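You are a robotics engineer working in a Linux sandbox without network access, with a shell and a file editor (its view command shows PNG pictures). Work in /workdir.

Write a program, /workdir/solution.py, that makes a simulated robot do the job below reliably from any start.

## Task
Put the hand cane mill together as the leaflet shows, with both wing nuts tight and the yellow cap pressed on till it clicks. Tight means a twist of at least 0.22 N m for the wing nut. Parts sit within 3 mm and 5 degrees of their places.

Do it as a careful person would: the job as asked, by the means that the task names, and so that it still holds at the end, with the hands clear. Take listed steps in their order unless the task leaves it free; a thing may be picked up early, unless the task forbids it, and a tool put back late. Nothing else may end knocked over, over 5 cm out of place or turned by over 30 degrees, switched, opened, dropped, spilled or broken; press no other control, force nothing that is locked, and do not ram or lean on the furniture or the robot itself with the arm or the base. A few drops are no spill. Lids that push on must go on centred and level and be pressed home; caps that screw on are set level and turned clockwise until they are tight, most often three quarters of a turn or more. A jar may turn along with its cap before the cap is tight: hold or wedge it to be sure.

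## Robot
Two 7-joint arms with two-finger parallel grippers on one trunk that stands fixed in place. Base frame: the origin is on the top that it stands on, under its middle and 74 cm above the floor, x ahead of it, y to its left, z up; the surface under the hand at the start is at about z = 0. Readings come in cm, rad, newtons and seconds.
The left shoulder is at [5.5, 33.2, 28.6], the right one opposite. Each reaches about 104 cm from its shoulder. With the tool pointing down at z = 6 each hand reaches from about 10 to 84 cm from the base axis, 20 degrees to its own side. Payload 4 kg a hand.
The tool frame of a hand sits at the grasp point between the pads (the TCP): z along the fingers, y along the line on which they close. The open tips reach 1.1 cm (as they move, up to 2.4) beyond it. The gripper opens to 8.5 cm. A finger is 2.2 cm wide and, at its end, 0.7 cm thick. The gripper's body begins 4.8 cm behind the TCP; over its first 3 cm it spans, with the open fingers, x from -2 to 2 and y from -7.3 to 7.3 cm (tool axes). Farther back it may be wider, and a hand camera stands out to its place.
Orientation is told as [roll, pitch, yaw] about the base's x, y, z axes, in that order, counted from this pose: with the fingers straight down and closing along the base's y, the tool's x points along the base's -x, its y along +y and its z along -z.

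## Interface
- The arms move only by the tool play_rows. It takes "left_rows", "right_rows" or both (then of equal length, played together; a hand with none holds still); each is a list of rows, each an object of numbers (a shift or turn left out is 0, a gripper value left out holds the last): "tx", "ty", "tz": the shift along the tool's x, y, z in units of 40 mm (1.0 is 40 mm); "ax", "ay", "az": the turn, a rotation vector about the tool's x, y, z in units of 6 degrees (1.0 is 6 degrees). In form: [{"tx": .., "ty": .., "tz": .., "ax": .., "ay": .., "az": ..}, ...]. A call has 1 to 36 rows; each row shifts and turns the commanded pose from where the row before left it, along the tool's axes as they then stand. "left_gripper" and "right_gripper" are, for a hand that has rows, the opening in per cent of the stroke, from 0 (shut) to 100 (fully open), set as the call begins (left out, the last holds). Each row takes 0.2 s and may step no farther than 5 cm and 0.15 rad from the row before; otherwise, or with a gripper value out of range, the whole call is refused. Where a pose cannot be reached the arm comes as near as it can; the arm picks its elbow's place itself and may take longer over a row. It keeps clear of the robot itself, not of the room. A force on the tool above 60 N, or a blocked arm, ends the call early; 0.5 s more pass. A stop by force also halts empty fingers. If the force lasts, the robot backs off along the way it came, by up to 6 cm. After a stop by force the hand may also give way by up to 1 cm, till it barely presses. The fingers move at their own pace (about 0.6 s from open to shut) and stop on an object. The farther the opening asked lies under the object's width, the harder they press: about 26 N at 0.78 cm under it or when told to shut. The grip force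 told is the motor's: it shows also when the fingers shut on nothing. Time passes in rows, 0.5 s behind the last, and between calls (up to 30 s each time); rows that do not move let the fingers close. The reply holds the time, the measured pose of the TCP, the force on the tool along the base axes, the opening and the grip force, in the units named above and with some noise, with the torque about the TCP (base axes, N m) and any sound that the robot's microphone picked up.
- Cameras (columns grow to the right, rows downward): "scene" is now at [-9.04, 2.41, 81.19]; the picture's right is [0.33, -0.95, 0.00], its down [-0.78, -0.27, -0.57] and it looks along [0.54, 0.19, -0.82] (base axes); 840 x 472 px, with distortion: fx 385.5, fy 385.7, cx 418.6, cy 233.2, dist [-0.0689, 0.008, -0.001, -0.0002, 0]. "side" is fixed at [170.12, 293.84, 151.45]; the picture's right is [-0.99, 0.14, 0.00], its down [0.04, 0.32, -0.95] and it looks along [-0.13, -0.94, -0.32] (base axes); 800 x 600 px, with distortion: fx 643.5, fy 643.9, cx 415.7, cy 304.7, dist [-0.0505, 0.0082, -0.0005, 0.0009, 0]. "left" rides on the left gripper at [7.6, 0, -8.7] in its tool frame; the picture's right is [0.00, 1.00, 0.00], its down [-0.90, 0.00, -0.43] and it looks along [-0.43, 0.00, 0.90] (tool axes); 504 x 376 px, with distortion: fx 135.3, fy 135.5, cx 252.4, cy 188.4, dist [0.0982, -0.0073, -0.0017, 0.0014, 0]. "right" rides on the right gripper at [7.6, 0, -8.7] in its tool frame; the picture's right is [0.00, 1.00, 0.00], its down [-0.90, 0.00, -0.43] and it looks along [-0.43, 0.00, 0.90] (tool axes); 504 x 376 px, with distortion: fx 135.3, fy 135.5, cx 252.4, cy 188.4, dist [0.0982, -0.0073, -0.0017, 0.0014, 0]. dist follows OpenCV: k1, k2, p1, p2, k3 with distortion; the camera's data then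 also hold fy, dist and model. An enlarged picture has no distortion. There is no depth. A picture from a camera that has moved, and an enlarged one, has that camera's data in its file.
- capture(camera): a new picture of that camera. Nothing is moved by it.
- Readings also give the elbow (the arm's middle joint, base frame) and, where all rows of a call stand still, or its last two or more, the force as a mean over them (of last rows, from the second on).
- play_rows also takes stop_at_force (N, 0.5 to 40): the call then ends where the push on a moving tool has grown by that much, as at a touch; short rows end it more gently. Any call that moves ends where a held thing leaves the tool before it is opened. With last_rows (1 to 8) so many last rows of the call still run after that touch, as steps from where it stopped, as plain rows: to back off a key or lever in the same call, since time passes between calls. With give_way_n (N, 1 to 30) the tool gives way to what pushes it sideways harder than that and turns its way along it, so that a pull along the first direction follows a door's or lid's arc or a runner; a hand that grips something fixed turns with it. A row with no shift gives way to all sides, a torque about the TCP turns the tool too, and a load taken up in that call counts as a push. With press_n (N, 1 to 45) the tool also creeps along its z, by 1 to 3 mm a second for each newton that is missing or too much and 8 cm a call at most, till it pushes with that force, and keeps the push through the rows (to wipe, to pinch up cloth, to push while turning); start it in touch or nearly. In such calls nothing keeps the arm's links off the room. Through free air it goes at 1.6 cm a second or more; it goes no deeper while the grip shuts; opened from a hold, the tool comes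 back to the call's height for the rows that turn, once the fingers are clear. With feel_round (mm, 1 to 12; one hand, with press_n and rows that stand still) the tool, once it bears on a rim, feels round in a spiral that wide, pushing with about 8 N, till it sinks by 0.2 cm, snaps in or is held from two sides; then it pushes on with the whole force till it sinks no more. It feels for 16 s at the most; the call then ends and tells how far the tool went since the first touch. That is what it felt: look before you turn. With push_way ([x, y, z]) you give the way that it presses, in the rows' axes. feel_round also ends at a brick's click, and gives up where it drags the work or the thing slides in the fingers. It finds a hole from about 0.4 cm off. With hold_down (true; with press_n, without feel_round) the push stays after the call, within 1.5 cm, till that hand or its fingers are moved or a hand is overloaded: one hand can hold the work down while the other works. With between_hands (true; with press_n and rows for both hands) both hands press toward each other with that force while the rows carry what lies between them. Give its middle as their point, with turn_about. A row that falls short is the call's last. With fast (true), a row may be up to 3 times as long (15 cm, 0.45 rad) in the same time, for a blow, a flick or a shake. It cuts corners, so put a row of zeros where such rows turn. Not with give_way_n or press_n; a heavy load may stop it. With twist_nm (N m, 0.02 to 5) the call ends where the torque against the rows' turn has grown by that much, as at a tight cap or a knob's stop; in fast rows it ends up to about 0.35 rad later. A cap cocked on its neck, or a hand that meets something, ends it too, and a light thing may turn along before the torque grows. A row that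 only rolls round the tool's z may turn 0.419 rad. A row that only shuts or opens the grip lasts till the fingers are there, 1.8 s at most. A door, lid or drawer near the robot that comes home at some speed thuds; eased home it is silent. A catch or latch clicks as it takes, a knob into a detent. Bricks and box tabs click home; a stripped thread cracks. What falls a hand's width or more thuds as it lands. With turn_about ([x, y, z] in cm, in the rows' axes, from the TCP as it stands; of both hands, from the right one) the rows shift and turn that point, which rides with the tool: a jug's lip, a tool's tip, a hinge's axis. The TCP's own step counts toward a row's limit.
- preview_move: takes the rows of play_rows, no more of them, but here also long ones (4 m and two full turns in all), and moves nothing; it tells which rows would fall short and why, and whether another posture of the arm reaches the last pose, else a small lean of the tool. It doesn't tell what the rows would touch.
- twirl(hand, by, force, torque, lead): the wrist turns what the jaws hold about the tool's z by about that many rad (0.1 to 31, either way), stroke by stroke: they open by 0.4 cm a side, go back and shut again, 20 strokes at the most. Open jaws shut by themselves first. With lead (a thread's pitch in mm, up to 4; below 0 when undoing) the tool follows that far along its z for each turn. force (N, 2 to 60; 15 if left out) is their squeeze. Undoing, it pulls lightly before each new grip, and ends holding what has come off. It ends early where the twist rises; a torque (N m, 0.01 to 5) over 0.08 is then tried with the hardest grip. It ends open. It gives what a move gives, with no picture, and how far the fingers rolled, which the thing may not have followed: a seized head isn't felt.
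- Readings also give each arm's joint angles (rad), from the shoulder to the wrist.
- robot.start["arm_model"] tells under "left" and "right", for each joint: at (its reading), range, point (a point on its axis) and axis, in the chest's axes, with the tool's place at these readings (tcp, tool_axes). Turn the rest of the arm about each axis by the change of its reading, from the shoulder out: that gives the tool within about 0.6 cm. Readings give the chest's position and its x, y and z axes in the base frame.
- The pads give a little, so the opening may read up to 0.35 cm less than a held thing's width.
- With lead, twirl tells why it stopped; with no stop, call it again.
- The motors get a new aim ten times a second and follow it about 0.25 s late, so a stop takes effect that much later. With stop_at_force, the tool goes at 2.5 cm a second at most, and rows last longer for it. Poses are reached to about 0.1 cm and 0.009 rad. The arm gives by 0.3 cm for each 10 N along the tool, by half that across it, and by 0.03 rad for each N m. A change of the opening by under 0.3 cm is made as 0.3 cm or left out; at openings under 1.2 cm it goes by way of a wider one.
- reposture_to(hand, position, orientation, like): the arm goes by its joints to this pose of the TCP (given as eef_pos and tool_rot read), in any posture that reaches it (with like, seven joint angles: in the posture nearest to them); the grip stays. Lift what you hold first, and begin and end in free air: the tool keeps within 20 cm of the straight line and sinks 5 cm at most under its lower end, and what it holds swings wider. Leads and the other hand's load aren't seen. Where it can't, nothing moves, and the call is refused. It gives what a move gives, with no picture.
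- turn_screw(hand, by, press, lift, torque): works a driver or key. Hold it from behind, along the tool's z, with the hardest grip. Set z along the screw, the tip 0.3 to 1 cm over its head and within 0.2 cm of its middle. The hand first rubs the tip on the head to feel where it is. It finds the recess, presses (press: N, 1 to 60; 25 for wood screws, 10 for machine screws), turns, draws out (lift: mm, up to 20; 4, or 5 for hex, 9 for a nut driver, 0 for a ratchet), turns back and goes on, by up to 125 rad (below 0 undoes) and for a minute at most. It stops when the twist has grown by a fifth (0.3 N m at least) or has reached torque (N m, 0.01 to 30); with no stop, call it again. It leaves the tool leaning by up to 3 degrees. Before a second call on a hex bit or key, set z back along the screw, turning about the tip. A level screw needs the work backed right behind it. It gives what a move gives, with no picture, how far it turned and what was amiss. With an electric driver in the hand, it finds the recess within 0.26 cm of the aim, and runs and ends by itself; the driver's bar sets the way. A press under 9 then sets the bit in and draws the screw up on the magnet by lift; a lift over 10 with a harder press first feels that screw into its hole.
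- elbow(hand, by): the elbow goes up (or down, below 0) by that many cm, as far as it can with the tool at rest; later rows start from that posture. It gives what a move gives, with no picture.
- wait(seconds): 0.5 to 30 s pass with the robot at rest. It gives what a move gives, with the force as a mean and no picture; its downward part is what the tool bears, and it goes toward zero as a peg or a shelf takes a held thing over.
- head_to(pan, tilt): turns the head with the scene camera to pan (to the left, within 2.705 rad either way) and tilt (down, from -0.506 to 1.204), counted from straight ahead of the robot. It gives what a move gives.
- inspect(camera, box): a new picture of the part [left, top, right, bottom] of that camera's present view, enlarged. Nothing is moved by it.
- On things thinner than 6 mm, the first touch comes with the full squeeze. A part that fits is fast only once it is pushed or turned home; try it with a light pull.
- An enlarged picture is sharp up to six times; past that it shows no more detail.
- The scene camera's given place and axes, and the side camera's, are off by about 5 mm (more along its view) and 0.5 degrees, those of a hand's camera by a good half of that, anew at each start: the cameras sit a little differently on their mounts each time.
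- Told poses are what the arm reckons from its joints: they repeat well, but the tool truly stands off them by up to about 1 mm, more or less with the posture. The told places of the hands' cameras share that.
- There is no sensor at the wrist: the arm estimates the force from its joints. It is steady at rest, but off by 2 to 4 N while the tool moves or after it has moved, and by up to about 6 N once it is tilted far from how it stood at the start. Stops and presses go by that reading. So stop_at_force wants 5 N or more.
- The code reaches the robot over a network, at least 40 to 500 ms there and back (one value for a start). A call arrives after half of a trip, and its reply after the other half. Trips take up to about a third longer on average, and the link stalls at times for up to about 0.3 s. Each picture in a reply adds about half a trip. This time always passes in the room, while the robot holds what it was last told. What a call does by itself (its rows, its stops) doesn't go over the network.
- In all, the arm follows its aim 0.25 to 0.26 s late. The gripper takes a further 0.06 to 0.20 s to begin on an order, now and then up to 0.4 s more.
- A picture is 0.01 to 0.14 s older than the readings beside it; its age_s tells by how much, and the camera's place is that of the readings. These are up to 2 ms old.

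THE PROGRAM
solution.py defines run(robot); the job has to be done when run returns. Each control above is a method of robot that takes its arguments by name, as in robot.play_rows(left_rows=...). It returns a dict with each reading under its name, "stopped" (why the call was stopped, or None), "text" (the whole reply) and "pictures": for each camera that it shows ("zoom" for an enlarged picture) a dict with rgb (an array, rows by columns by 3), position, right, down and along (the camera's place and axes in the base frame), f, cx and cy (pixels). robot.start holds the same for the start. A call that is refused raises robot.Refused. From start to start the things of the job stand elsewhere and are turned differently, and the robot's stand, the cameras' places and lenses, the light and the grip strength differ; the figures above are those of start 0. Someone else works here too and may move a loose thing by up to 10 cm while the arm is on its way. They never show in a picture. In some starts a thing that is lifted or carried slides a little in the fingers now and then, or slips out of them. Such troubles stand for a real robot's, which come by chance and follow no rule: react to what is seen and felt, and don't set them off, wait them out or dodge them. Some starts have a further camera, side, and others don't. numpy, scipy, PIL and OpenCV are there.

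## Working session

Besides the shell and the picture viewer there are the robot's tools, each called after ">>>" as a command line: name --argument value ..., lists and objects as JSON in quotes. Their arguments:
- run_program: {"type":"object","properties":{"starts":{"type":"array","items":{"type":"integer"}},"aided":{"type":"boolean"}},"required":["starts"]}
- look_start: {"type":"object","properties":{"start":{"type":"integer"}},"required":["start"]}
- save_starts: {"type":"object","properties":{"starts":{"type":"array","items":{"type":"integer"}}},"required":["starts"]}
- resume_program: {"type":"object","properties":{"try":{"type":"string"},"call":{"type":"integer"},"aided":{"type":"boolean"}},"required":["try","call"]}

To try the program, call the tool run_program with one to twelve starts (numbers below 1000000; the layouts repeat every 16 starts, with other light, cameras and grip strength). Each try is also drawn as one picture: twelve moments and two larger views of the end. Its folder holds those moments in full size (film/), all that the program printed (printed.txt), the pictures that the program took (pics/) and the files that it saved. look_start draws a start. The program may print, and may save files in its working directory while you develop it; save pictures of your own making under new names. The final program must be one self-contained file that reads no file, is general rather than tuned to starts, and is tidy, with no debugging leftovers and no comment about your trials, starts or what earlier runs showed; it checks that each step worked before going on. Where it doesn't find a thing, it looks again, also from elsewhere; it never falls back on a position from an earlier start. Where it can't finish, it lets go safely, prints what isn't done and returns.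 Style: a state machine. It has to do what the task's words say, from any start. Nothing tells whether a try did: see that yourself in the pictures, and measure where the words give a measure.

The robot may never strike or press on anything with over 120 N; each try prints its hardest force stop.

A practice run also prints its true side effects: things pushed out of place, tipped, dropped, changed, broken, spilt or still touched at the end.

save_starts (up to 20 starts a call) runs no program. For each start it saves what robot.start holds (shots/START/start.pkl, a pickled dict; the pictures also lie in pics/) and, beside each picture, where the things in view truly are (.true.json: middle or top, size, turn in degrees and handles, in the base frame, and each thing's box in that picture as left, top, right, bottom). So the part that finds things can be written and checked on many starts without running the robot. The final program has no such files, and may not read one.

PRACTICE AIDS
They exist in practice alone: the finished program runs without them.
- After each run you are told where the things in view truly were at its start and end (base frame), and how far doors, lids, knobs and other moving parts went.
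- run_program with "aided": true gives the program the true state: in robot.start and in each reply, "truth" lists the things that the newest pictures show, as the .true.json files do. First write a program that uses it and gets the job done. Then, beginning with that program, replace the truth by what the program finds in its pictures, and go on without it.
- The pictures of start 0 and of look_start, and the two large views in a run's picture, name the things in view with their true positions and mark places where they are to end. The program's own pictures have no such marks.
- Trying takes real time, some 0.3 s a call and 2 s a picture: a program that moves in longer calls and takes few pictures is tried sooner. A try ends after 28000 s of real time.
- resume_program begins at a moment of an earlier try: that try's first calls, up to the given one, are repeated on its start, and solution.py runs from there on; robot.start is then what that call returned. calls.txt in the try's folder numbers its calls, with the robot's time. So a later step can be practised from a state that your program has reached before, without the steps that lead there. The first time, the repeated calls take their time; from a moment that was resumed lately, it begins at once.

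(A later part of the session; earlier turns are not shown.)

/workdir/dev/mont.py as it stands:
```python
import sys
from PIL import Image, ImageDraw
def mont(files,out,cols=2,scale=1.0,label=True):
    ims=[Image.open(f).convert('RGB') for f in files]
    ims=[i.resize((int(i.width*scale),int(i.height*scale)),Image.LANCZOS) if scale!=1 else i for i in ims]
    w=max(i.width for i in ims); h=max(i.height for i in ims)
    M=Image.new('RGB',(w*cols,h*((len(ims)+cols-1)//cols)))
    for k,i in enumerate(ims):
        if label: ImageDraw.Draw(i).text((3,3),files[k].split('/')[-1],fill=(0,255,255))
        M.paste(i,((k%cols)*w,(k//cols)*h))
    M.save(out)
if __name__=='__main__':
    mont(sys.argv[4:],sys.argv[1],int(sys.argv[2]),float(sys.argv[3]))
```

>>> run_program --starts '[29,30,34,20,39,37,33,38]'

```text
start 29: the program ran to its end; ended at 1544 s after 654 calls; force stops 0; side effects: none; picture: runs/045_start29/film.png
truly, at the start (base frame, cm): flanged bush middle [54.8, 11.6, 1.3], turned 86.0 degrees; flanged bush middle [16.4, 5.5, 1.3], turned -89.0 degrees; flanged bush middle [27.1, 13.8, 1.3], turned 49.0 degrees; flanged bush middle [46.3, -13.3, 1.3], turned -74.0 degrees; flanged bush middle [54.6, -1.9, 1.3], turned -173.0 degrees; flanged bush middle [55.2, -16.4, 1.3], turned 154.0 degrees; short-shaft roller middle [23.5, -33.1, 7.7], turned -30.0 degrees; gear middle [46.8, 66.5, 1.2], turned -164.0 degrees; long-shaft roller middle [51.3, -30.3, 9.4], turned 179.0 degrees; gear middle [18.6, 16.6, 1.2], turned -31.0 degrees; short-shaft roller middle [38.9, -5.4, 2.6], turned -86.0 degrees; gear middle [54.3, 53.7, 1.2], turned 139.0 degrees; bearing plate middle [46.9, 15.0, 0.7], turned 89.0 degrees; crank middle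 [34.4, 46.4, 3.9], turned -174.0 degrees; cane guide middle [34.8, 61.2, 4.5], turned -53.0 degrees; wing nut middle [34.6, 54.1, 0.7], turned -132.0 degrees
truly, at the end (base frame, cm): flanged bush middle [35.0, 14.4, 4.6], turned -174.0 degrees; flanged bush middle [35.1, 25.6, 4.6], turned -81.0 degrees; flanged bush middle [35.1, 25.6, 15.6], turned 157.0 degrees; flanged bush middle [35.0, 14.4, 15.6], turned 23.0 degrees; flanged bush middle [35.1, 19.9, 4.6], turned -116.0 degrees; flanged bush middle [35.0, 20.0, 15.6], turned -125.0 degrees; short-shaft roller middle [35.0, 14.4, 11.5], turned -106.0 degrees; gear middle [35.0, 14.4, 18.0], turned 6.0 degrees; long-shaft roller middle [35.0, 20.0, 13.2], turned -84.0 degrees; gear middle [35.1, 25.6, 18.0], turned 90.0 degrees; short-shaft roller middle [35.1, 25.6, 11.5], turned 39.0 degrees; gear middle [34.9, 20.0, 18.0], turned 42.0 degrees; bearing plate middle [35.1, 19.9, 14.9], turned 90.0 degrees; crank middle [34.3, 25.7, 22.8], turned 96.0 degrees; cane guide middle [39.5, 17.3, 7.7], turned 90.0 degrees; wing nut middle [35.0, 7.5, 16.8], turned 66.0 degrees
The mill is put together.

start 30: the program ran to its end; ended at 1562 s after 643 calls; force stops 0; side effects: none; picture: runs/045_start30/film.png
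truly, at the start (base frame, cm): flanged bush middle [44.1, -10.8, 1.3], turned -37.0 degrees; flanged bush middle [20.7, -23.4, 1.3], turned 9.0 degrees; flanged bush middle [8.4, 17.5, 1.3], turned 164.0 degrees; flanged bush middle [41.4, 31.6, 1.3], turned -88.0 degrees; flanged bush middle [34.5, -2.7, 1.3], turned 61.0 degrees; flanged bush middle [18.8, 16.3, 1.3], turned -159.0 degrees; short-shaft roller middle [48.1, -2.7, 7.7], turned 19.0 degrees; gear middle [18.9, 26.9, 1.2], turned -131.0 degrees; long-shaft roller middle [36.4, -11.2, 9.4], turned 49.0 degrees; gear middle [39.3, 53.0, 1.2], turned 178.0 degrees; short-shaft roller middle [36.3, -25.3, 7.7], turned -43.0 degrees; gear middle [25.7, 58.9, 1.2], turned 77.0 degrees; bearing plate middle [50.3, 21.2, 0.7], turned 87.0 degrees; crank middle [42.6, 72.0, 3.9], turned -165.0 degrees; cane guide middle [41.5, 40.2, 4.5], turned -7.0 degrees; wing nut middle [44.9, 53.9, 0.7], turned -79.0 degrees
truly, at the end (base frame, cm): flanged bush middle [30.0, 19.5, 15.6], turned 53.0 degrees; flanged bush middle [30.0, 25.1, 4.6], turned -36.0 degrees; flanged bush middle [30.0, 25.1, 15.6], turned -155.0 degrees; flanged bush middle [30.0, 19.5, 4.6], turned -44.0 degrees; flanged bush middle [30.0, 30.6, 4.6], turned 151.0 degrees; short-shaft roller middle [30.0, 19.5, 11.5], turned 14.0 degrees; gear middle [29.9, 30.6, 18.0], turned -126.0 degrees; long-shaft roller middle [30.0, 25.1, 13.2], turned 96.0 degrees; gear middle [30.0, 25.1, 18.0], turned 160.0 degrees; short-shaft roller middle [29.9, 30.6, 11.5], turned 2.0 degrees; gear middle [30.1, 19.5, 18.0], turned -114.0 degrees; bearing plate middle [30.0, 25.0, 14.9], turned 90.0 degrees; crank middle [29.4, 30.8, 22.9], turned 96.0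 degrees; cane guide middle [34.5, 22.3, 7.7], turned -91.0 degrees; wing nut middle [30.0, 37.5, 16.8], turned -132.0 degrees; wing nut middle [30.0, 12.5, 16.8], turned 34.0 degrees
The mill is put together.

start 34: the program ran to its end; ended at 1443 s after 600 calls; force stops 0; side effects: none; picture: runs/045_start34/film.png
truly, at the start (base frame, cm): flanged bush middle [43.4, 4.9, 1.3], turned -1.0 degrees; flanged bush middle [47.0, -13.2, 1.3], turned -23.0 degrees; flanged bush middle [31.0, 23.9, 1.3], turned 165.0 degrees; flanged bush middle [49.9, 6.8, 1.3], turned -32.0 degrees; flanged bush middle [36.5, -25.5, 1.3], turned 127.0 degrees; short-shaft roller middle [20.2, 5.2, 7.7], turned 170.0 degrees; gear middle [32.9, 46.6, 1.2], turned 70.0 degrees; long-shaft roller middle [51.7, -21.8, 9.4], turned -81.0 degrees; gear middle [42.2, 49.8, 1.2], turned -49.0 degrees; short-shaft roller middle [54.9, -12.8, 7.7], turned 96.0 degrees; gear middle [56.5, 32.4, 1.2], turned -57.0 degrees; bearing plate middle [57.1, 9.1, 0.7], turned -94.0 degrees; crank middle [56.1, 61.8, 3.9], turned 30.0 degrees; cane guide middle [22.1, 25.1, 4.5], turned 47.0 degrees; wing nut middle [50.0, 53.2, 0.7], turned 113.0 degrees; wing nut middle [33.9, 59.7, 0.7], turned 76.0 degrees
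truly, at the end (base frame, cm): flanged bush middle [40.0, 30.6, 4.6], turned 73.0 degrees; flanged bush middle [40.1, 19.5, 15.6], turned 133.0 degrees; flanged bush middle [40.1, 25.0, 15.6], turned -8.0 degrees; flanged bush middle [40.0, 30.5, 15.6], turned -118.0 degrees; flanged bush middle [40.0, 24.9, 4.6], turned -45.0 degrees; flanged bush middle [40.0, 19.5, 4.6], turned 126.0 degrees; short-shaft roller middle [40.0, 30.5, 11.5], turned -121.0 degrees; gear middle [40.0, 30.5, 18.0], turned 54.0 degrees; long-shaft roller middle [40.0, 24.9, 13.2], turned -86.0 degrees; gear middle [40.1, 19.6, 18.0], turned 126.0 degrees; short-shaft roller middle [40.1, 19.6, 11.5], turned 134.0 degrees; gear middle [40.1, 24.9, 18.0], turned -138.0 degrees; bearing plate middle [40.1, 25.0, 14.9], turned -90.0 degrees; crank middle [39.7, 30.5, 22.9], turned 94.0 degrees; cane guide middle [44.5, 22.3, 7.7], turned -90.0 degrees; wing nut middle [40.0, 37.5, 16.9], turned -82.0 degrees
The mill is put together.

start 20: the program ran to its end; ended at 1013 s after 430 calls; force stops 0; side effects: none; picture: runs/045_start20/film.png
truly, at the start (base frame, cm): flanged bush middle [60.8, -3.6, 1.3], turned 84.0 degrees; flanged bush middle [31.2, 11.9, 1.3], turned 48.0 degrees; flanged bush middle [46.4, -20.6, 1.3], turned 160.0 degrees; flanged bush middle [47.3, -7.0, 1.3], turned -171.0 degrees; flanged bush middle [53.6, -4.0, 1.3], turned -99.0 degrees; flanged bush middle [58.6, -11.1, 1.3], turned -158.0 degrees; short-shaft roller middle [37.4, -23.2, 2.6], turned 72.0 degrees; gear middle [24.9, 39.1, 1.2], turned -91.0 degrees; long-shaft roller middle [38.2, 7.3, 9.4], turned 168.0 degrees; gear middle [42.3, 67.4, 1.2], turned 88.0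 degrees; short-shaft roller middle [53.8, 4.6, 7.7], turned -151.0 degrees; gear middle [29.4, 53.5, 1.2], turned 156.0 degrees; bearing plate middle [57.7, 30.3, 0.7], turned 88.0 degrees; crank middle [26.4, 69.6, 3.9], turned 53.0 degrees; cane guide middle [51.1, 64.9, 4.5], turned 104.0 degrees; wing nut middle [41.0, 56.0, 0.7], turned -173.0 degrees
truly, at the end (base frame, cm): flanged bush middle [39.9, 25.0, 4.6], turned 114.0 degrees; flanged bush middle [40.0, 30.5, 15.6], turned -126.0 degrees; flanged bush middle [39.9, 25.0, 15.6], turned 24.0 degrees; flanged bush middle [40.0, 30.5, 4.6], turned -125.0 degrees; flanged bush middle [39.9, 19.5, 15.6], turned -23.0 degrees; flanged bush middle [40.0, 19.5, 4.6], turned 67.0 degrees; short-shaft roller middle [39.9, 30.5, 11.5], turned -178.0 degrees; gear middle [24.9, 39.1, 1.2], turned -91.0 degrees; long-shaft roller middle [39.9, 25.0, 13.2], turned 180.0 degrees; gear middle [42.3, 67.4, 1.2], turned 88.0 degrees; short-shaft roller middle [39.9, 19.4, 11.5], turned -59.0 degrees; gear middle [29.4, 53.5, 1.2], turned 156.0 degrees; bearing plate middle [40.0, 25.1, 14.9], turned 90.0 degrees; crank middle [26.4, 69.6, 3.9], turned 53.0 degrees; cane guide middle [44.4, 22.3, 7.7], turned -90.0 degrees; wing nut middle [40.0, 12.5, 16.9], turned -53.0 degrees
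Not fitted: wing nut, gear, gear, gear, crank, cap

start 39: the program ran to its end; ended at 1382 s after 600 calls; force stops 0; side effects: none; picture: runs/045_start39/film.png
truly, at the start (base frame, cm): flanged bush middle [39.8, 5.1, 1.3], turned 81.0 degrees; flanged bush middle [39.1, -2.1, 1.3], turned -174.0 degrees; flanged bush middle [50.9, -10.4, 1.3], turned -167.0 degrees; flanged bush middle [18.2, 11.8, 1.3], turned -176.0 degrees; flanged bush middle [45.4, 14.0, 1.3], turned -89.0 degrees; flanged bush middle [8.2, 8.7, 1.3], turned -26.0 degrees; short-shaft roller middle [47.9, 5.2, 7.7], turned -144.0 degrees; gear middle [20.6, 26.4, 1.2], turned -95.0 degrees; long-shaft roller middle [41.1, -8.8, 9.4], turned 83.0 degrees; gear middle [40.2, 55.9, 1.2], turned 179.0 degrees; short-shaft roller middle [35.4, -20.3, 7.7], turned -88.0 degrees; gear middle [26.9, 43.9, 1.2], turned -58.0 degrees; bearing plate middle [45.8, 34.8, 0.7], turned 68.0 degrees; crank middle [44.8, 72.9, 3.9], turned 72.0 degrees; cane guide middle [29.3, 69.1, 4.5], turned -78.0 degrees; wing nut middle [33.5, 79.3, 0.7], turned 24.0 degrees
truly, at the end (base frame, cm): flanged bush middle [30.0, 25.0, 15.6], turned -22.0 degrees; flanged bush middle [30.0, 30.6, 4.6], turned 8.0 degrees; flanged bush middle [30.0, 24.9, 4.6], turned 180.0 degrees; flanged bush middle [30.0, 19.5, 15.6], turned -131.0 degrees; flanged bush middle [30.0, 19.6, 4.6], turned 159.0 degrees; short-shaft roller middle [30.0, 19.5, 11.5], turned -46.0 degrees; gear middle [30.0, 30.6, 18.0], turned -90.0 degrees; long-shaft roller middle [30.0, 25.0, 13.2], turned 153.0 degrees; gear middle [30.0, 25.0, 18.0], turned 100.0 degrees; short-shaft roller middle [30.0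, 30.6, 11.5], turned -82.0 degrees; gear middle [30.0, 19.5, 18.0], turned 126.0 degrees; bearing plate middle [30.0, 25.0, 14.9], turned -90.0 degrees; crank middle [29.8, 30.7, 22.9], turned 93.0 degrees; cane guide middle [34.5, 22.2, 7.7], turned 90.0 degrees; wing nut middle [30.0, 12.5, 16.8], turned 62.0 degrees; wing nut middle [30.0, 37.5, 16.8], turned 93.0 degrees
The mill is put together.

start 37: the program ran to its end; ended at 1746 s after 771 calls; force stops 0; side effects: none; picture: runs/045_start37/film.png
truly, at the start (base frame, cm): flanged bush middle [61.4, -5.0, 1.3], turned 93.0 degrees; flanged bush middle [31.0, 21.1, 1.3], turned -146.0 degrees; flanged bush middle [62.8, 28.7, 1.3], turned -120.0 degrees; flanged bush middle [48.5, 5.2, 1.3], turned -77.0 degrees; flanged bush middle [50.4, 22.5, 1.3], turned 51.0 degrees; flanged bush middle [57.7, 5.4, 1.3], turned -141.0 degrees; short-shaft roller middle [45.5, -29.6, 2.6], turned 7.0 degrees; gear middle [43.7, 45.3, 1.2], turned 43.0 degrees; long-shaft roller middle [25.2, 7.4, 9.4], turned 86.0 degrees; gear middle [31.8, 34.8, 1.2], turned -89.0 degrees; short-shaft roller middle [54.5, -10.1, 7.7], turned -21.0 degrees; gear middle [53.9, 74.1, 1.2], turned -67.0 degrees; bearing plate middle [56.5, 25.0, 0.7], turned 90.0 degrees; crank middle [36.8, 65.0, 3.9], turned 111.0 degrees; cane guide middle [47.2, 56.0, 4.5], turned -154.0 degrees; wing nut middle [32.9, 76.9, 0.7], turned -106.0 degrees
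truly, at the end (base frame, cm): flanged bush middle [40.0, 30.5, 4.6], turned -23.0 degrees; flanged bush middle [40.1, 25.0, 15.6], turned -58.0 degrees; flanged bush middle [40.0, 30.5, 15.6], turned 54.0 degrees; flanged bush middle [40.1, 25.0, 4.6], turned -34.0 degrees; flanged bush middle [40.0, 19.6, 15.6], turned 88.0 degrees; flanged bush middle [40.0, 19.5, 4.6], turned -96.0 degrees; short-shaft roller middle [40.1, 30.5, 11.5], turned 180.0 degrees; gear middle [40.0, 19.6, 18.0], turned -126.0 degrees; long-shaft roller middle [40.1, 25.0, 13.2], turned -150.0 degrees; gear middle [40.1, 30.5, 18.0], turned 54.0 degrees; short-shaft roller middle [40.0, 19.6, 11.5], turned 166.0 degrees; gear middle [40.1, 25.0, 18.0], turned 36.0 degrees; bearing plate middle [40.0, 25.1, 14.9], turned 90.0 degrees; crank middle [40.0, 30.7, 22.9], turned 90.0 degrees; cane guide middle [44.5, 22.3, 7.7], turned -90.0 degrees; wing nut middle [40.0, 37.5, 16.8], turned -52.0 degrees
The mill is put together.

start 33: the program ran to its end; ended at 1825 s after 711 calls; force stops 0; side effects: none; picture: runs/045_start33/film.png
truly, at the start (base frame, cm): flanged bush middle [23.2, -32.1, 1.3], turned -171.0 degrees; flanged bush middle [33.4, -20.5, 1.3], turned 101.0 degrees; flanged bush middle [29.2, -5.2, 1.3], turned -36.0 degrees; flanged bush middle [13.3, -23.3, 1.3], turned 6.0 degrees; flanged bush middle [15.9, 5.4, 1.3], turned 118.0 degrees; flanged bush middle [23.4, -27.9, 1.3], turned -86.0 degrees; short-shaft roller middle [17.0, 18.7, 7.7], turned 111.0 degrees; gear middle [54.7, 4.4, 1.2], turned -128.0 degrees; long-shaft roller middle [44.9, -6.2, 9.4], turned -173.0 degrees; gear middle [70.0, 17.2, 1.2], turned 131.0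 degrees; short-shaft roller middle [25.9, -18.1, 2.6], turned -126.0 degrees; gear middle [57.2, 49.9, 1.2], turned 84.0 degrees; bearing plate middle [40.1, 24.6, 0.7], turned -139.0 degrees; crank middle [64.1, 43.6, 3.9], turned -112.0 degrees; cane guide middle [54.9, 37.5, 4.5], turned 140.0 degrees; wing nut middle [87.6, 33.4, 0.7], turned 39.0 degrees
truly, at the end (base frame, cm): flanged bush middle [35.0, 6.7, 4.6], turned 158.0 degrees; flanged bush middle [38.8, 10.6, 15.6], turned 116.0 degrees; flanged bush middle [42.8, 14.5, 4.6], turned -6.0 degrees; flanged bush middle [35.0, 6.6, 15.5], turned -98.0 degrees; flanged bush middle [38.8, 10.6, 4.6], turned 102.0 degrees; flanged bush middle [42.8, 14.5, 15.6], turned 174.0 degrees; short-shaft roller middle [35.0, 6.7, 11.5], turned -59.0 degrees; gear middle [42.8, 14.5, 18.0], turned -171.0 degrees; long-shaft roller middle [38.8, 10.6, 13.2], turned -74.0 degrees; gear middle [38.8, 10.7, 18.0], turned -66.0 degrees; short-shaft roller middle [42.8, 14.5, 11.5], turned 78.0 degrees; gear middle [35.0, 6.7, 18.0], turned -171.0 degrees; bearing plate middle [38.9, 10.5, 14.9], turned -135.0 degrees; crank middle [42.6, 14.8, 22.9], turned 47.0 degrees; cane guide middle [40.1, 5.4, 7.7], turned -135.0 degrees; wing nut middle [47.7, 19.4, 16.8], turned 48.0 degrees
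The mill is put together.

start 38: the program ran to its end; ended at 2367 s after 943 calls; force stops 0; side effects: trapiche cap on the floor; picture: runs/045_start38/film.png
truly, at the start (base frame, cm): flanged bush middle [26.7, 2.0, 1.3], turned -22.0 degrees; flanged bush middle [10.1, 14.0, 1.3], turned -170.0 degrees; flanged bush middle [31.7, -7.2, 1.3], turned -145.0 degrees; flanged bush middle [31.5, -15.6, 1.3], turned 44.0 degrees; flanged bush middle [40.1, -4.6, 1.3], turned -161.0 degrees; flanged bush middle [25.2, -11.1, 1.3], turned -140.0 degrees; short-shaft roller middle [5.9, -19.9, 7.7], turned -90.0 degrees; gear middle [27.6, 44.9, 1.2], turned -73.0 degrees; long-shaft roller middle [34.4, 3.3, 9.4], turned -119.0 degrees; gear middle [41.1, 52.2, 1.2], turned -157.0 degrees; short-shaft roller middle [22.1, -26.2, 7.7], turned -106.0 degrees; gear middle [16.0, 48.9, 1.2], turned -100.0 degrees; bearing plate middle [33.8, 23.0, 0.7], turned 91.0 degrees; crank middle [9.7, 57.2, 3.9], turned 180.0 degrees; cane guide middle [17.1, 75.9, 4.5], turned 58.0 degrees; wing nut middle [30.6, 79.4, 0.7], turned 5.0 degrees
truly, at the end (base frame, cm): flanged bush middle [20.0, 30.5, 15.6], turned -6.0 degrees; flanged bush middle [20.1, 24.9, 4.6], turned -151.0 degrees; flanged bush middle [20.1, 24.9, 15.6], turned 70.0 degrees; flanged bush middle [20.0, 19.5, 4.6], turned -2.0 degrees; flanged bush middle [19.9, 30.5, 4.6], turned 160.0 degrees; flanged bush middle [20.0, 19.6, 15.6], turned 173.0 degrees; short-shaft roller middle [19.9, 30.5, 11.5], turned -33.0 degrees; gear middle [20.0, 19.6, 18.0], turned 126.0 degrees; long-shaft roller middle [20.1, 24.9, 13.2], turned -146.0 degrees; gear middle [20.1, 24.9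, 18.0], turned -81.0 degrees; short-shaft roller middle [20.0, 19.6, 11.5], turned 134.0 degrees; gear middle [19.9, 30.5, 18.0], turned -162.0 degrees; bearing plate middle [20.0, 25.0, 14.9], turned 90.0 degrees; crank middle [19.6, 30.5, 22.9], turned 94.0 degrees; cane guide middle [24.5, 22.3, 7.7], turned -90.0 degrees; wing nut middle [20.0, 37.5, 16.9], turned 98.0 degrees
Not fitted: cap
```

```bash
cd /workdir && python3 dev/sum.py 045 | sed -E 's/\[[0-9]+ s[0-9]+\] (left|right) arm was stopped[^;]*; //g; s/stopped in row ([0-9]+) \((.)[a-z]* hand\): the held thing left ?/slip\1\2/g; s/\[[0-9]+ s[0-9]+\] heard: thud; //g; s/\[[0-9]+ s17\] The mill is put together./OK/' | cut -c1-900
```

```text
045_start20 calls 428 t1006.60: [5 sNone] twisted; [61 s0] slip1l; [61 s0] wing nut is not in fingers; [244 s7] feel>-.10; [270 s8] sits 0.91 [-.01 -.31 .23; [408 s12] wing nut cannot be taken as it seems to lie; [416 s12] wing nut cannot be taken as it seems to lie; [422 s12] wing nut cannot be taken as it seems to lie; [428 s12] wing nut cannot be taken as it seems to lie; [428 s12] Not fitted: wing nut, gear, gear, gear, crank, cap
045_start29 calls 652 t1484.80: [234 s7] feel>.05; [255 s8] feel>-.09; [260 s8] sits 0.84 [.03 .34 -.16; [409 s12] wing nut lies another way; [426 s12] wing nut lies another way; [459 s12] feel>.64; [613 s16] feel>.04; [635 s17] feel>.19; OK
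045_start30 calls 641 t1512.10: [365 s12] wing nut lies another way; [403 s12] slip13l; [419 s12] stopped in row 11 (right hand): the held thing lef; [430 s12] wing nut is not where it was; [450 s12] feel>.96; [539 s13] feel>-.04; [569 s15] slip7r; OK
045_start33 calls 709 t1766.00: [80 s0] feel>.17; [133 s3] feel>-.11; [253 s7] feel>1.3; [256 s7] feel>-.10; [394 s11] feel>.83; [403 s11] wing nut is not on its stud; [414 s11] slip12l; [419 s11] wing nut is not on its stud; [425 s11] slip15l; [425 s11] wing nut is not on its stud; [430 s11] wing nut is not on its stud; [436 s11] wing nut is not on its stud; [442 s11] wing nut is not on its stud; [448 s11] wing nut is not on its stud; [454 s11] wing nut is not on its stud; [460 s11] wing nut is not on its stud; [472 s11] wing nut is not on its stud; [490 s11] sits 0.40 [-.34 -.22 -.08; OK
045_start34 calls 598 t1371.00: [306 s11] feel>.87; [562 s16] sits 0.61 [-.00 .31 .22; [581 s17] feel>.19; OK
045_start37 calls 769 t1700.20: [85 s1] slip8l; [145 s3] feel>.92; [185 s5] stopped in row 11 (right hand): the held thing lef; [622 s13] slip6l; [655 s15] right arm has no clear way; [702 s16] slip8l; [722 s16] feel>.52; OK
045_start38 calls 941 t2360.00: [120 s3] feel>-.00; [167 s6] slip4l; [167 s6] short roller is not in fingers; [204 s7] slip3l; [204 s7] plate does not lift freely; [210 s7] plate lies another way; [224 s7] plate could not be reached; [248 s7] plate lies another way; [278 s7] feel>.07; [369 s11] slip5l; [479 s12] wing nut has turned in fingers; [676 s17] slip35l; [677 s17] heard: thud, thud, thud, thud; [684 s17] sits 0.31 [.11 .00 .32; [687 s17] sits 0.26 [.23 -.44 .47; [690 s17] sits 0.59 [.14 .05 -.74; [763 s17] no cap is to be seen; [771 s17] sits 0.33 [.07 -.05 .08; [774 s17] sits 0.27 [.04 -.15 -.20; [777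 s17] sits 0.60 [.13 .06 -.75; [851 s17] no cap is to be seen; [859 s17] sits 0.33 [.10 -.02 .18; [862 s17] sits 0.30 [.25 -.37 .20; [865 s17] sits 0.60 [.12 .10 -.69; [930 s17] twisted; [941 s17] no cap is to be seen; [941 s17] Not fitted: cap
045_start39 calls 598 t1328.40: [59 s0] gear is not where it was; [176 s6] slip3l; [176 s6] short roller is not in fingers; [220 s7] feel>.05; [584 s17] feel>.11; OK
```

```bash
cd /workdir && echo == 20; sed -n '/CHOOSE 12 /,$p' runs/045_start20/log.txt | grep -v "review" | cut -c1-140 | head -14; echo == 33; sed -n '/^38[0-9] CHOOSE 11/,/CHOOSE 12/p' runs/045_start33/log.txt | cut -c1-150 | sed 's/stopped in row/row/; s/the torque grew by the amount//; s/the push on the tool grew by as much as was asked.*measured//' | head -64; echo == 38; sed -n '/CHOOSE 17 /,/^684/p' runs/045_start38/log.txt | cut -c1-130 | head -30
```

```text
== 20
408 CHOOSE 12 wing nut inf ('wing nut', '[48.5 36.8 1.3]', 'left', False, 180, 2, None) 961.60
! Setback: the wing nut cannot be taken as it seems to lie
416 seek 0.00 [48.5 36.8 .00] []
416 CHOOSE 12 wing nut inf ('wing nut', '[48.5 36.8 1.2]', 'left', False, 180, 2, None) 981.60
! Setback: the wing nut cannot be taken as it seems to lie
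422 seek 0.00 [48.5 36.8 .00] []
422 CHOOSE 12 wing nut inf ('wing nut', '[48.5 36.8 1.3]', 'left', False, 180, 2, None) 994.10
! Setback: the wing nut cannot be taken as it seems to lie
428 seek 0.00 [48.5 36.8 .00] []
428 CHOOSE 12 wing nut inf ('wing nut', '[48.5 36.8 1.2]', 'left', False, 180, 2, None) 1006.60
! Setback: the wing nut cannot be taken as it seems to lie
! Not fitted: wing nut, gear, gear, gear, crank, cap
== 33
== 38
667 CHOOSE 17 cap 1.05 ('cap', '[32.9 70.7 1.1]', 'left', False, 0, 0, None) 1759.60
671 sight 0.87 [.07 -.03 -.00 .00 -.00 .00]
672 down [-.08 -.04 -.03 .30 .20 -.00]
675 check 0.82 [-.10 .02 .09 -.08 -2.0 .60] 2.44 2.90
676 * 1789.3 heard: thud
676 * 1789.3 stopped in row 35 (left hand): the held thing left the tool; the commanded pose is now the measured one
! Setback: the left arm was stopped in row 35 (left hand): the held thing left the tool; the commanded pose is now the measured on
677 * 1794.0 heard: thud, thud, thud, thud
681 seek 0.00 [27.1 28.0 .00] ['cap']
684 sits 0.31 [.11 .00 .32 -3.4 -4.4 -.24]
763 CHOOSE 17 cap inf None 1974.70
! Setback: no cap is to be seen
768 seek 0.00 [27.1 28.0 .00] ['cap']
771 sits 0.33 [.07 -.05 .08 -5.3 -4.4 -2.1]
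774 sits 0.27 [.04 -.15 -.20 -1.6 -2.6 -1.0]
777 sits 0.60 [.13 .06 -.75 -2.3 -.54 -1.8]
780 seek 0.55 [27.1 28.0 .00] ['cap']
783 seek 0.00 [31.0 25.1 .00] ['cap']
786 seek 0.00 [7.0 25.0 -.00] ['cap']
791 seek 0.00 [31.0 48.1 .00] ['cap']
794 seek 0.00 [31.1 2.1 -.00] ['cap']
799 seek 0.00 [7.0 48.0 .00] ['cap']
802 seek 0.00 [7.1 2.0 -.00] ['cap']
804 elbow 4.8 [  1.51 -36.91  70.23] [ 0.56 -0.15  1.16  1.41  0.15  1.78 -0.18]
808 seek 0.00 [31.0 71.1 .00] ['cap']
811 seek 0.00 [7.0 71.0 .00] ['cap']
814 seek 0.00 [31.1 -20.9 -.00] ['cap']
817 seek 0.00 [7.1 -21.0 -.00] ['cap']
820 seek 0.55 [31.0 25.1 .00] ['cap']
825 seek 0.55 [7.0 25.0 -.00] ['cap']
```

```bash
cd /workdir && awk '$1>=384 && $1<=492 || $1=="!"' runs/045_start33/log.txt | sed -E 's/stopped in row/row/; s/the torque grew by the amount//; s/: the push on the tool grew by as much as was ask[^[]*//; s/; the commanded pose.*//; s/\(left hand\)//' | cut -c1-125 | awk 'NR<=30 || NR>52' | head -52; grep -n "wing" runs/045_start20/log.txt | head -8 | cut -c1-120; python3 dev/mont.py /tmp/m.jpg 3 0.8 $(ls runs/045_start20/pics/*zoom.png | tail -2) $(ls runs/045_start33/4[0-9][0-9]_sits.jpg | tail -2 | head -1)
```

```text
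! Setback: the right arm was row 3 (right hand): the force on the tool changed by as much as was asked
385 check 0.82 [.00 -.06 .02 .19 -.68 -.02] 1.68 -0.50
388 check 0.84 [.00 -.00 -.00 -.18 .74 -.05] 1.68 0.20
388 aim 0.75 [.08 -.03 -.03 -.00 -.00 .11]
392 line 3 [-.03 .04 .01 -.23 -.60 .18]
393 lower True 1.36
394 feel it sank and bears again, or is held from two  [.06 -.00 .83 1.0 .25 .99]
395 check 0.49 [.57 .02 .31 -.40 -21.6 -2.8] 1.65 0.60
396 level [.00 .00 .00 -14.9 14.9 -.08] [.00 .04 .17 .23 .03 .14]
397 lower True 0.73
403 stroke None 3.15 1.00 1.55 [-.47 -.42 .12] [-10.1 -4.6 1.9]
! Setback: the wing nut is not on its stud
413 pull row 3 : the force on the tool changed by as much as was asked; the c [.00 .00 .00 .00 .00 .20] [1.0 .30 .80]
414 * 1032.7 row 12 : the held thing left the tool
419 stroke None 3.15 1.00 1.55 [-.58 -.61 .11] [-4.0 -8.1 .30]
! Setback: the wing nut is not on its stud
424 pull row 3 : the force on the tool changed by as much as was asked; the c [.00 .00 .00 .00 .00 .00] [1.2 .10 .70]
425 * 1067.0 row 15 : the held thing left the tool
! Setback: the wing nut is not on its stud
430 pull row 4 : the force on the tool changed by as much as was asked; the c [.00 .00 .00 .00 .00 .00] [.30 -.80 1.2]
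! Setback: the wing nut is not on its stud
436 pull row 4 : the force on the tool changed by as much as was asked; the c [.01 .01 .02 .07 -.07 -.00] [.10 -1.0 -.40]
! Setback: the wing nut is not on its stud
442 pull row 4 : the force on the tool changed by as much as was asked; the c [.00 .00 .00 .00 .00 .00] [1.6 -1.1 1.0]
! Setback: the wing nut is not on its stud
448 pull row 3 : the force on the tool changed by as much as was asked; the c [.03 .01 .00 -.14 .14 -.00] [2.5 -.60 1.1]
! Setback: the wing nut is not on its stud
454 pull row 3 : the force on the tool changed by as much as was asked; the c [.00 .00 .00 .00 .00 .00] [1.1 -.10 .10]
! Setback: the wing nut is not on its stud
460 pull row 4 : the force on the tool changed by as much as was asked; the c [.00 .00 .00 .00 .00 .00] [1.8 -1.3 -.50]
5:56 CHOOSE 0 bush 19.86 ('wing nut', '[49.4 37.2 .73]', 'left', False, 20, 1, 4) 132.40
9:! Setback: the wing nut is not in the fingers
157:308 CHOOSE 11 wing nut 8.62 ('wing nut', '[40.9 56.0 .73]', 'left', False, 47, 1, 0) 704.20
165:325 CHOOSE 11 wing nut 0.60 ('wing nut', '[55.5 3.4 1.3]', 'right', False, 0, 0, None) 747.10
178:408 CHOOSE 12 wing nut inf ('wing nut', '[48.5 36.8 1.3]', 'left', False, 180, 2, None) 961.60
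179:! Setback: the wing nut cannot be taken as it seems to lie
181:416 CHOOSE 12 wing nut inf ('wing nut', '[48.5 36.8 1.2]', 'left', False, 180, 2, None) 981.60
182:! Setback: the wing nut cannot be taken as it seems to lie
```

View /tmp/m.jpg

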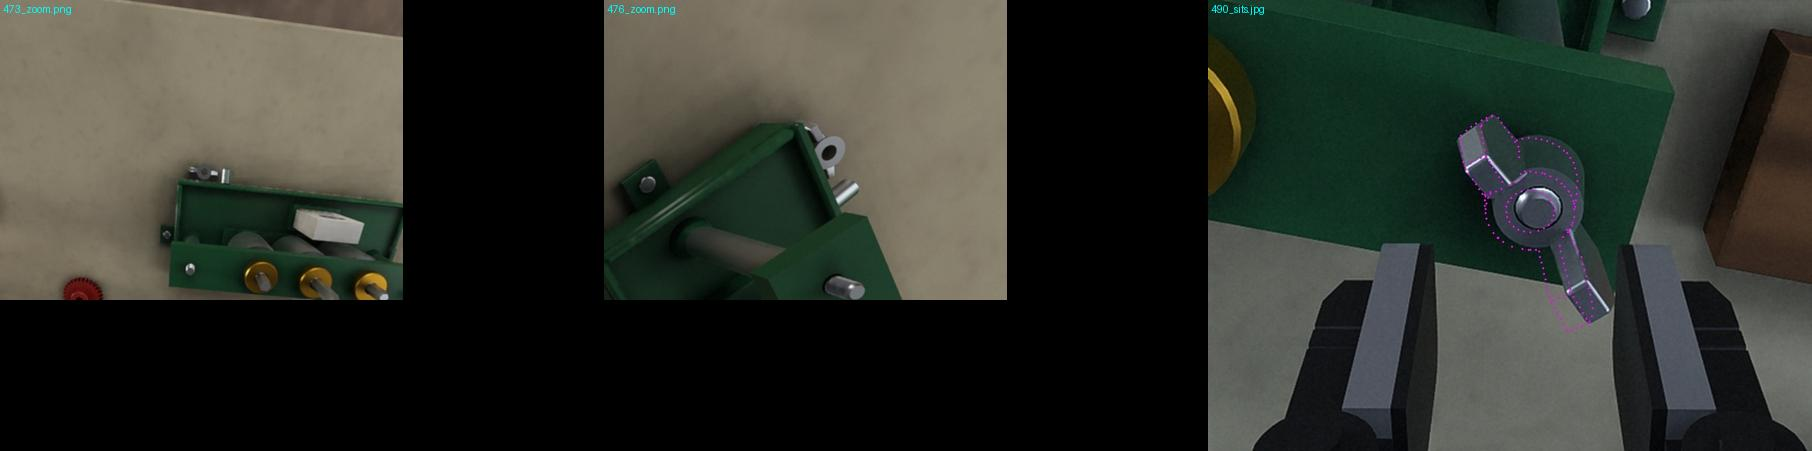

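```bash
cd /workdir && awk '$1>=466 && $1<=497' runs/045_start33/log.txt | sed -E 's/stopped in row/row/; s/the torque grew by the amount//; s/; the commanded pose.*//; s/\(right hand\)//' | cut -c1-125; grep -h " stroke None" runs/04[35]*/log.txt | awk '{print $6,$7,$8,$9,$10,$11,$12}' | tr '\n' ';' | cut -c1-1300; python3 dev/mont.py /tmp/m.jpg 2 0.8 runs/045_start33/388_aim.jpg runs/045_start33/395_check.jpg
```

```text
466 pull row 4 (left hand): the force on the tool changed by as much as was asked; the c [.00 .00 .00 .00 .00 .00] [1.3 -1.1 
472 stroke None 3.16 1.00 0.53 [-.57 -.56 .26] [-9.2 -10.2 5.9]
477 pull row 4 (left hand): the force on the tool changed by as much as was asked; the c [.00 .00 .00 .00 .00 .00] [1.9 -.70 
483 stroke row 8 (left hand):   0.94 0.65 0.88 [-.03 .27 .32] [.90 -.60 1.1]
487 stroke row 4 (left hand):   0.40 0.71 2.05 [.26 -.29 .08] [2.2 -.30 -.30]
490 sits 0.40 [-.34 -.22 -.08 -3.3 1.7 48.7]
493 sits 0.90 [-.36 -.42 .24 -1.0 .10 59.7]
493 CHOOSE 12 wing nut 13.42 ('wing nut', '[87.4 33.4 .73]', 'left', False, 40, 1, 1) 1252.40
496 sight 0.67 [.16 .03 .00 .00 .00 1.5]
497 down [.02 -.00 -.05 -.09 .13 -.52]
1.69 [.02 -.14 -.09] [-.70 -1.7 2.1];1.69 [.02 .01 -.06] [-2.0 .70 2.0];1.68 [.01 .12 -.05] [2.3 2.4 -1.0];1.68 [.01 .02 -.01] [-1.5 3.7 -1.0];1.65 [.05 .03 .03] [6.3 1.5 -2.2];1.68 [-.04 .12 .00] [.20 1.6 -1.0];1.67 [-.00 -.05 -.02] [.70 -5.5 -.90];1.65 [.05 -.05 -.00] [4.2 -3.3 -1.5];1.69 [-.03 .06 .01] [.60 .60 2.1];1.58 [.03 -.14 .01] [1.9 -.60 2.6];1.73 [.06 -.04 -.10] [-3.5 -1.5 1.4];1.68 [.01 -.10 -.09] [.50 -3.4 2.6];1.73 [-.17 .09 -.13] [-2.5 -2.5 -.30];1.72 [-.01 .05 -.08] [-3.5 1.8 -.10];1.68 [.05 .06 -.02] [2.3 3.3 2.2];1.58 [-.00 .16 -.00] [-2.2 5.0 2.6];1.55 [-.47 -.42 .12] [-10.1 -4.6 1.9];1.55 [-.58 -.61 .11] [-4.0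 -8.1 .30];0.53 [-.57 -.56 .26] [-9.2 -10.2 5.9];1.68 [.00 .17 -.06] [.90 2.4 .00];1.71 [-.03 .04 -.08] [-4.3 1.6 -.20];1.68 [-.02 -.04 .03] [-2.2 1.2 -1.8];1.67 [-.00 .24 -.08] [-5.3 3.4 -1.0];1.55 [-.13 .03 -.00] [-5.3 -5.9 2.2];1.69 [.08 .06 -.00] [.90 2.9 .20];1.69 [.08 -.06 -.02] [1.4 -2.6 .60];1.72 [-.03 .04 -.08] [-3.8 -1.5 .40];1.69 [-.05 .14 .04] [-.60 5.7 .40];
```

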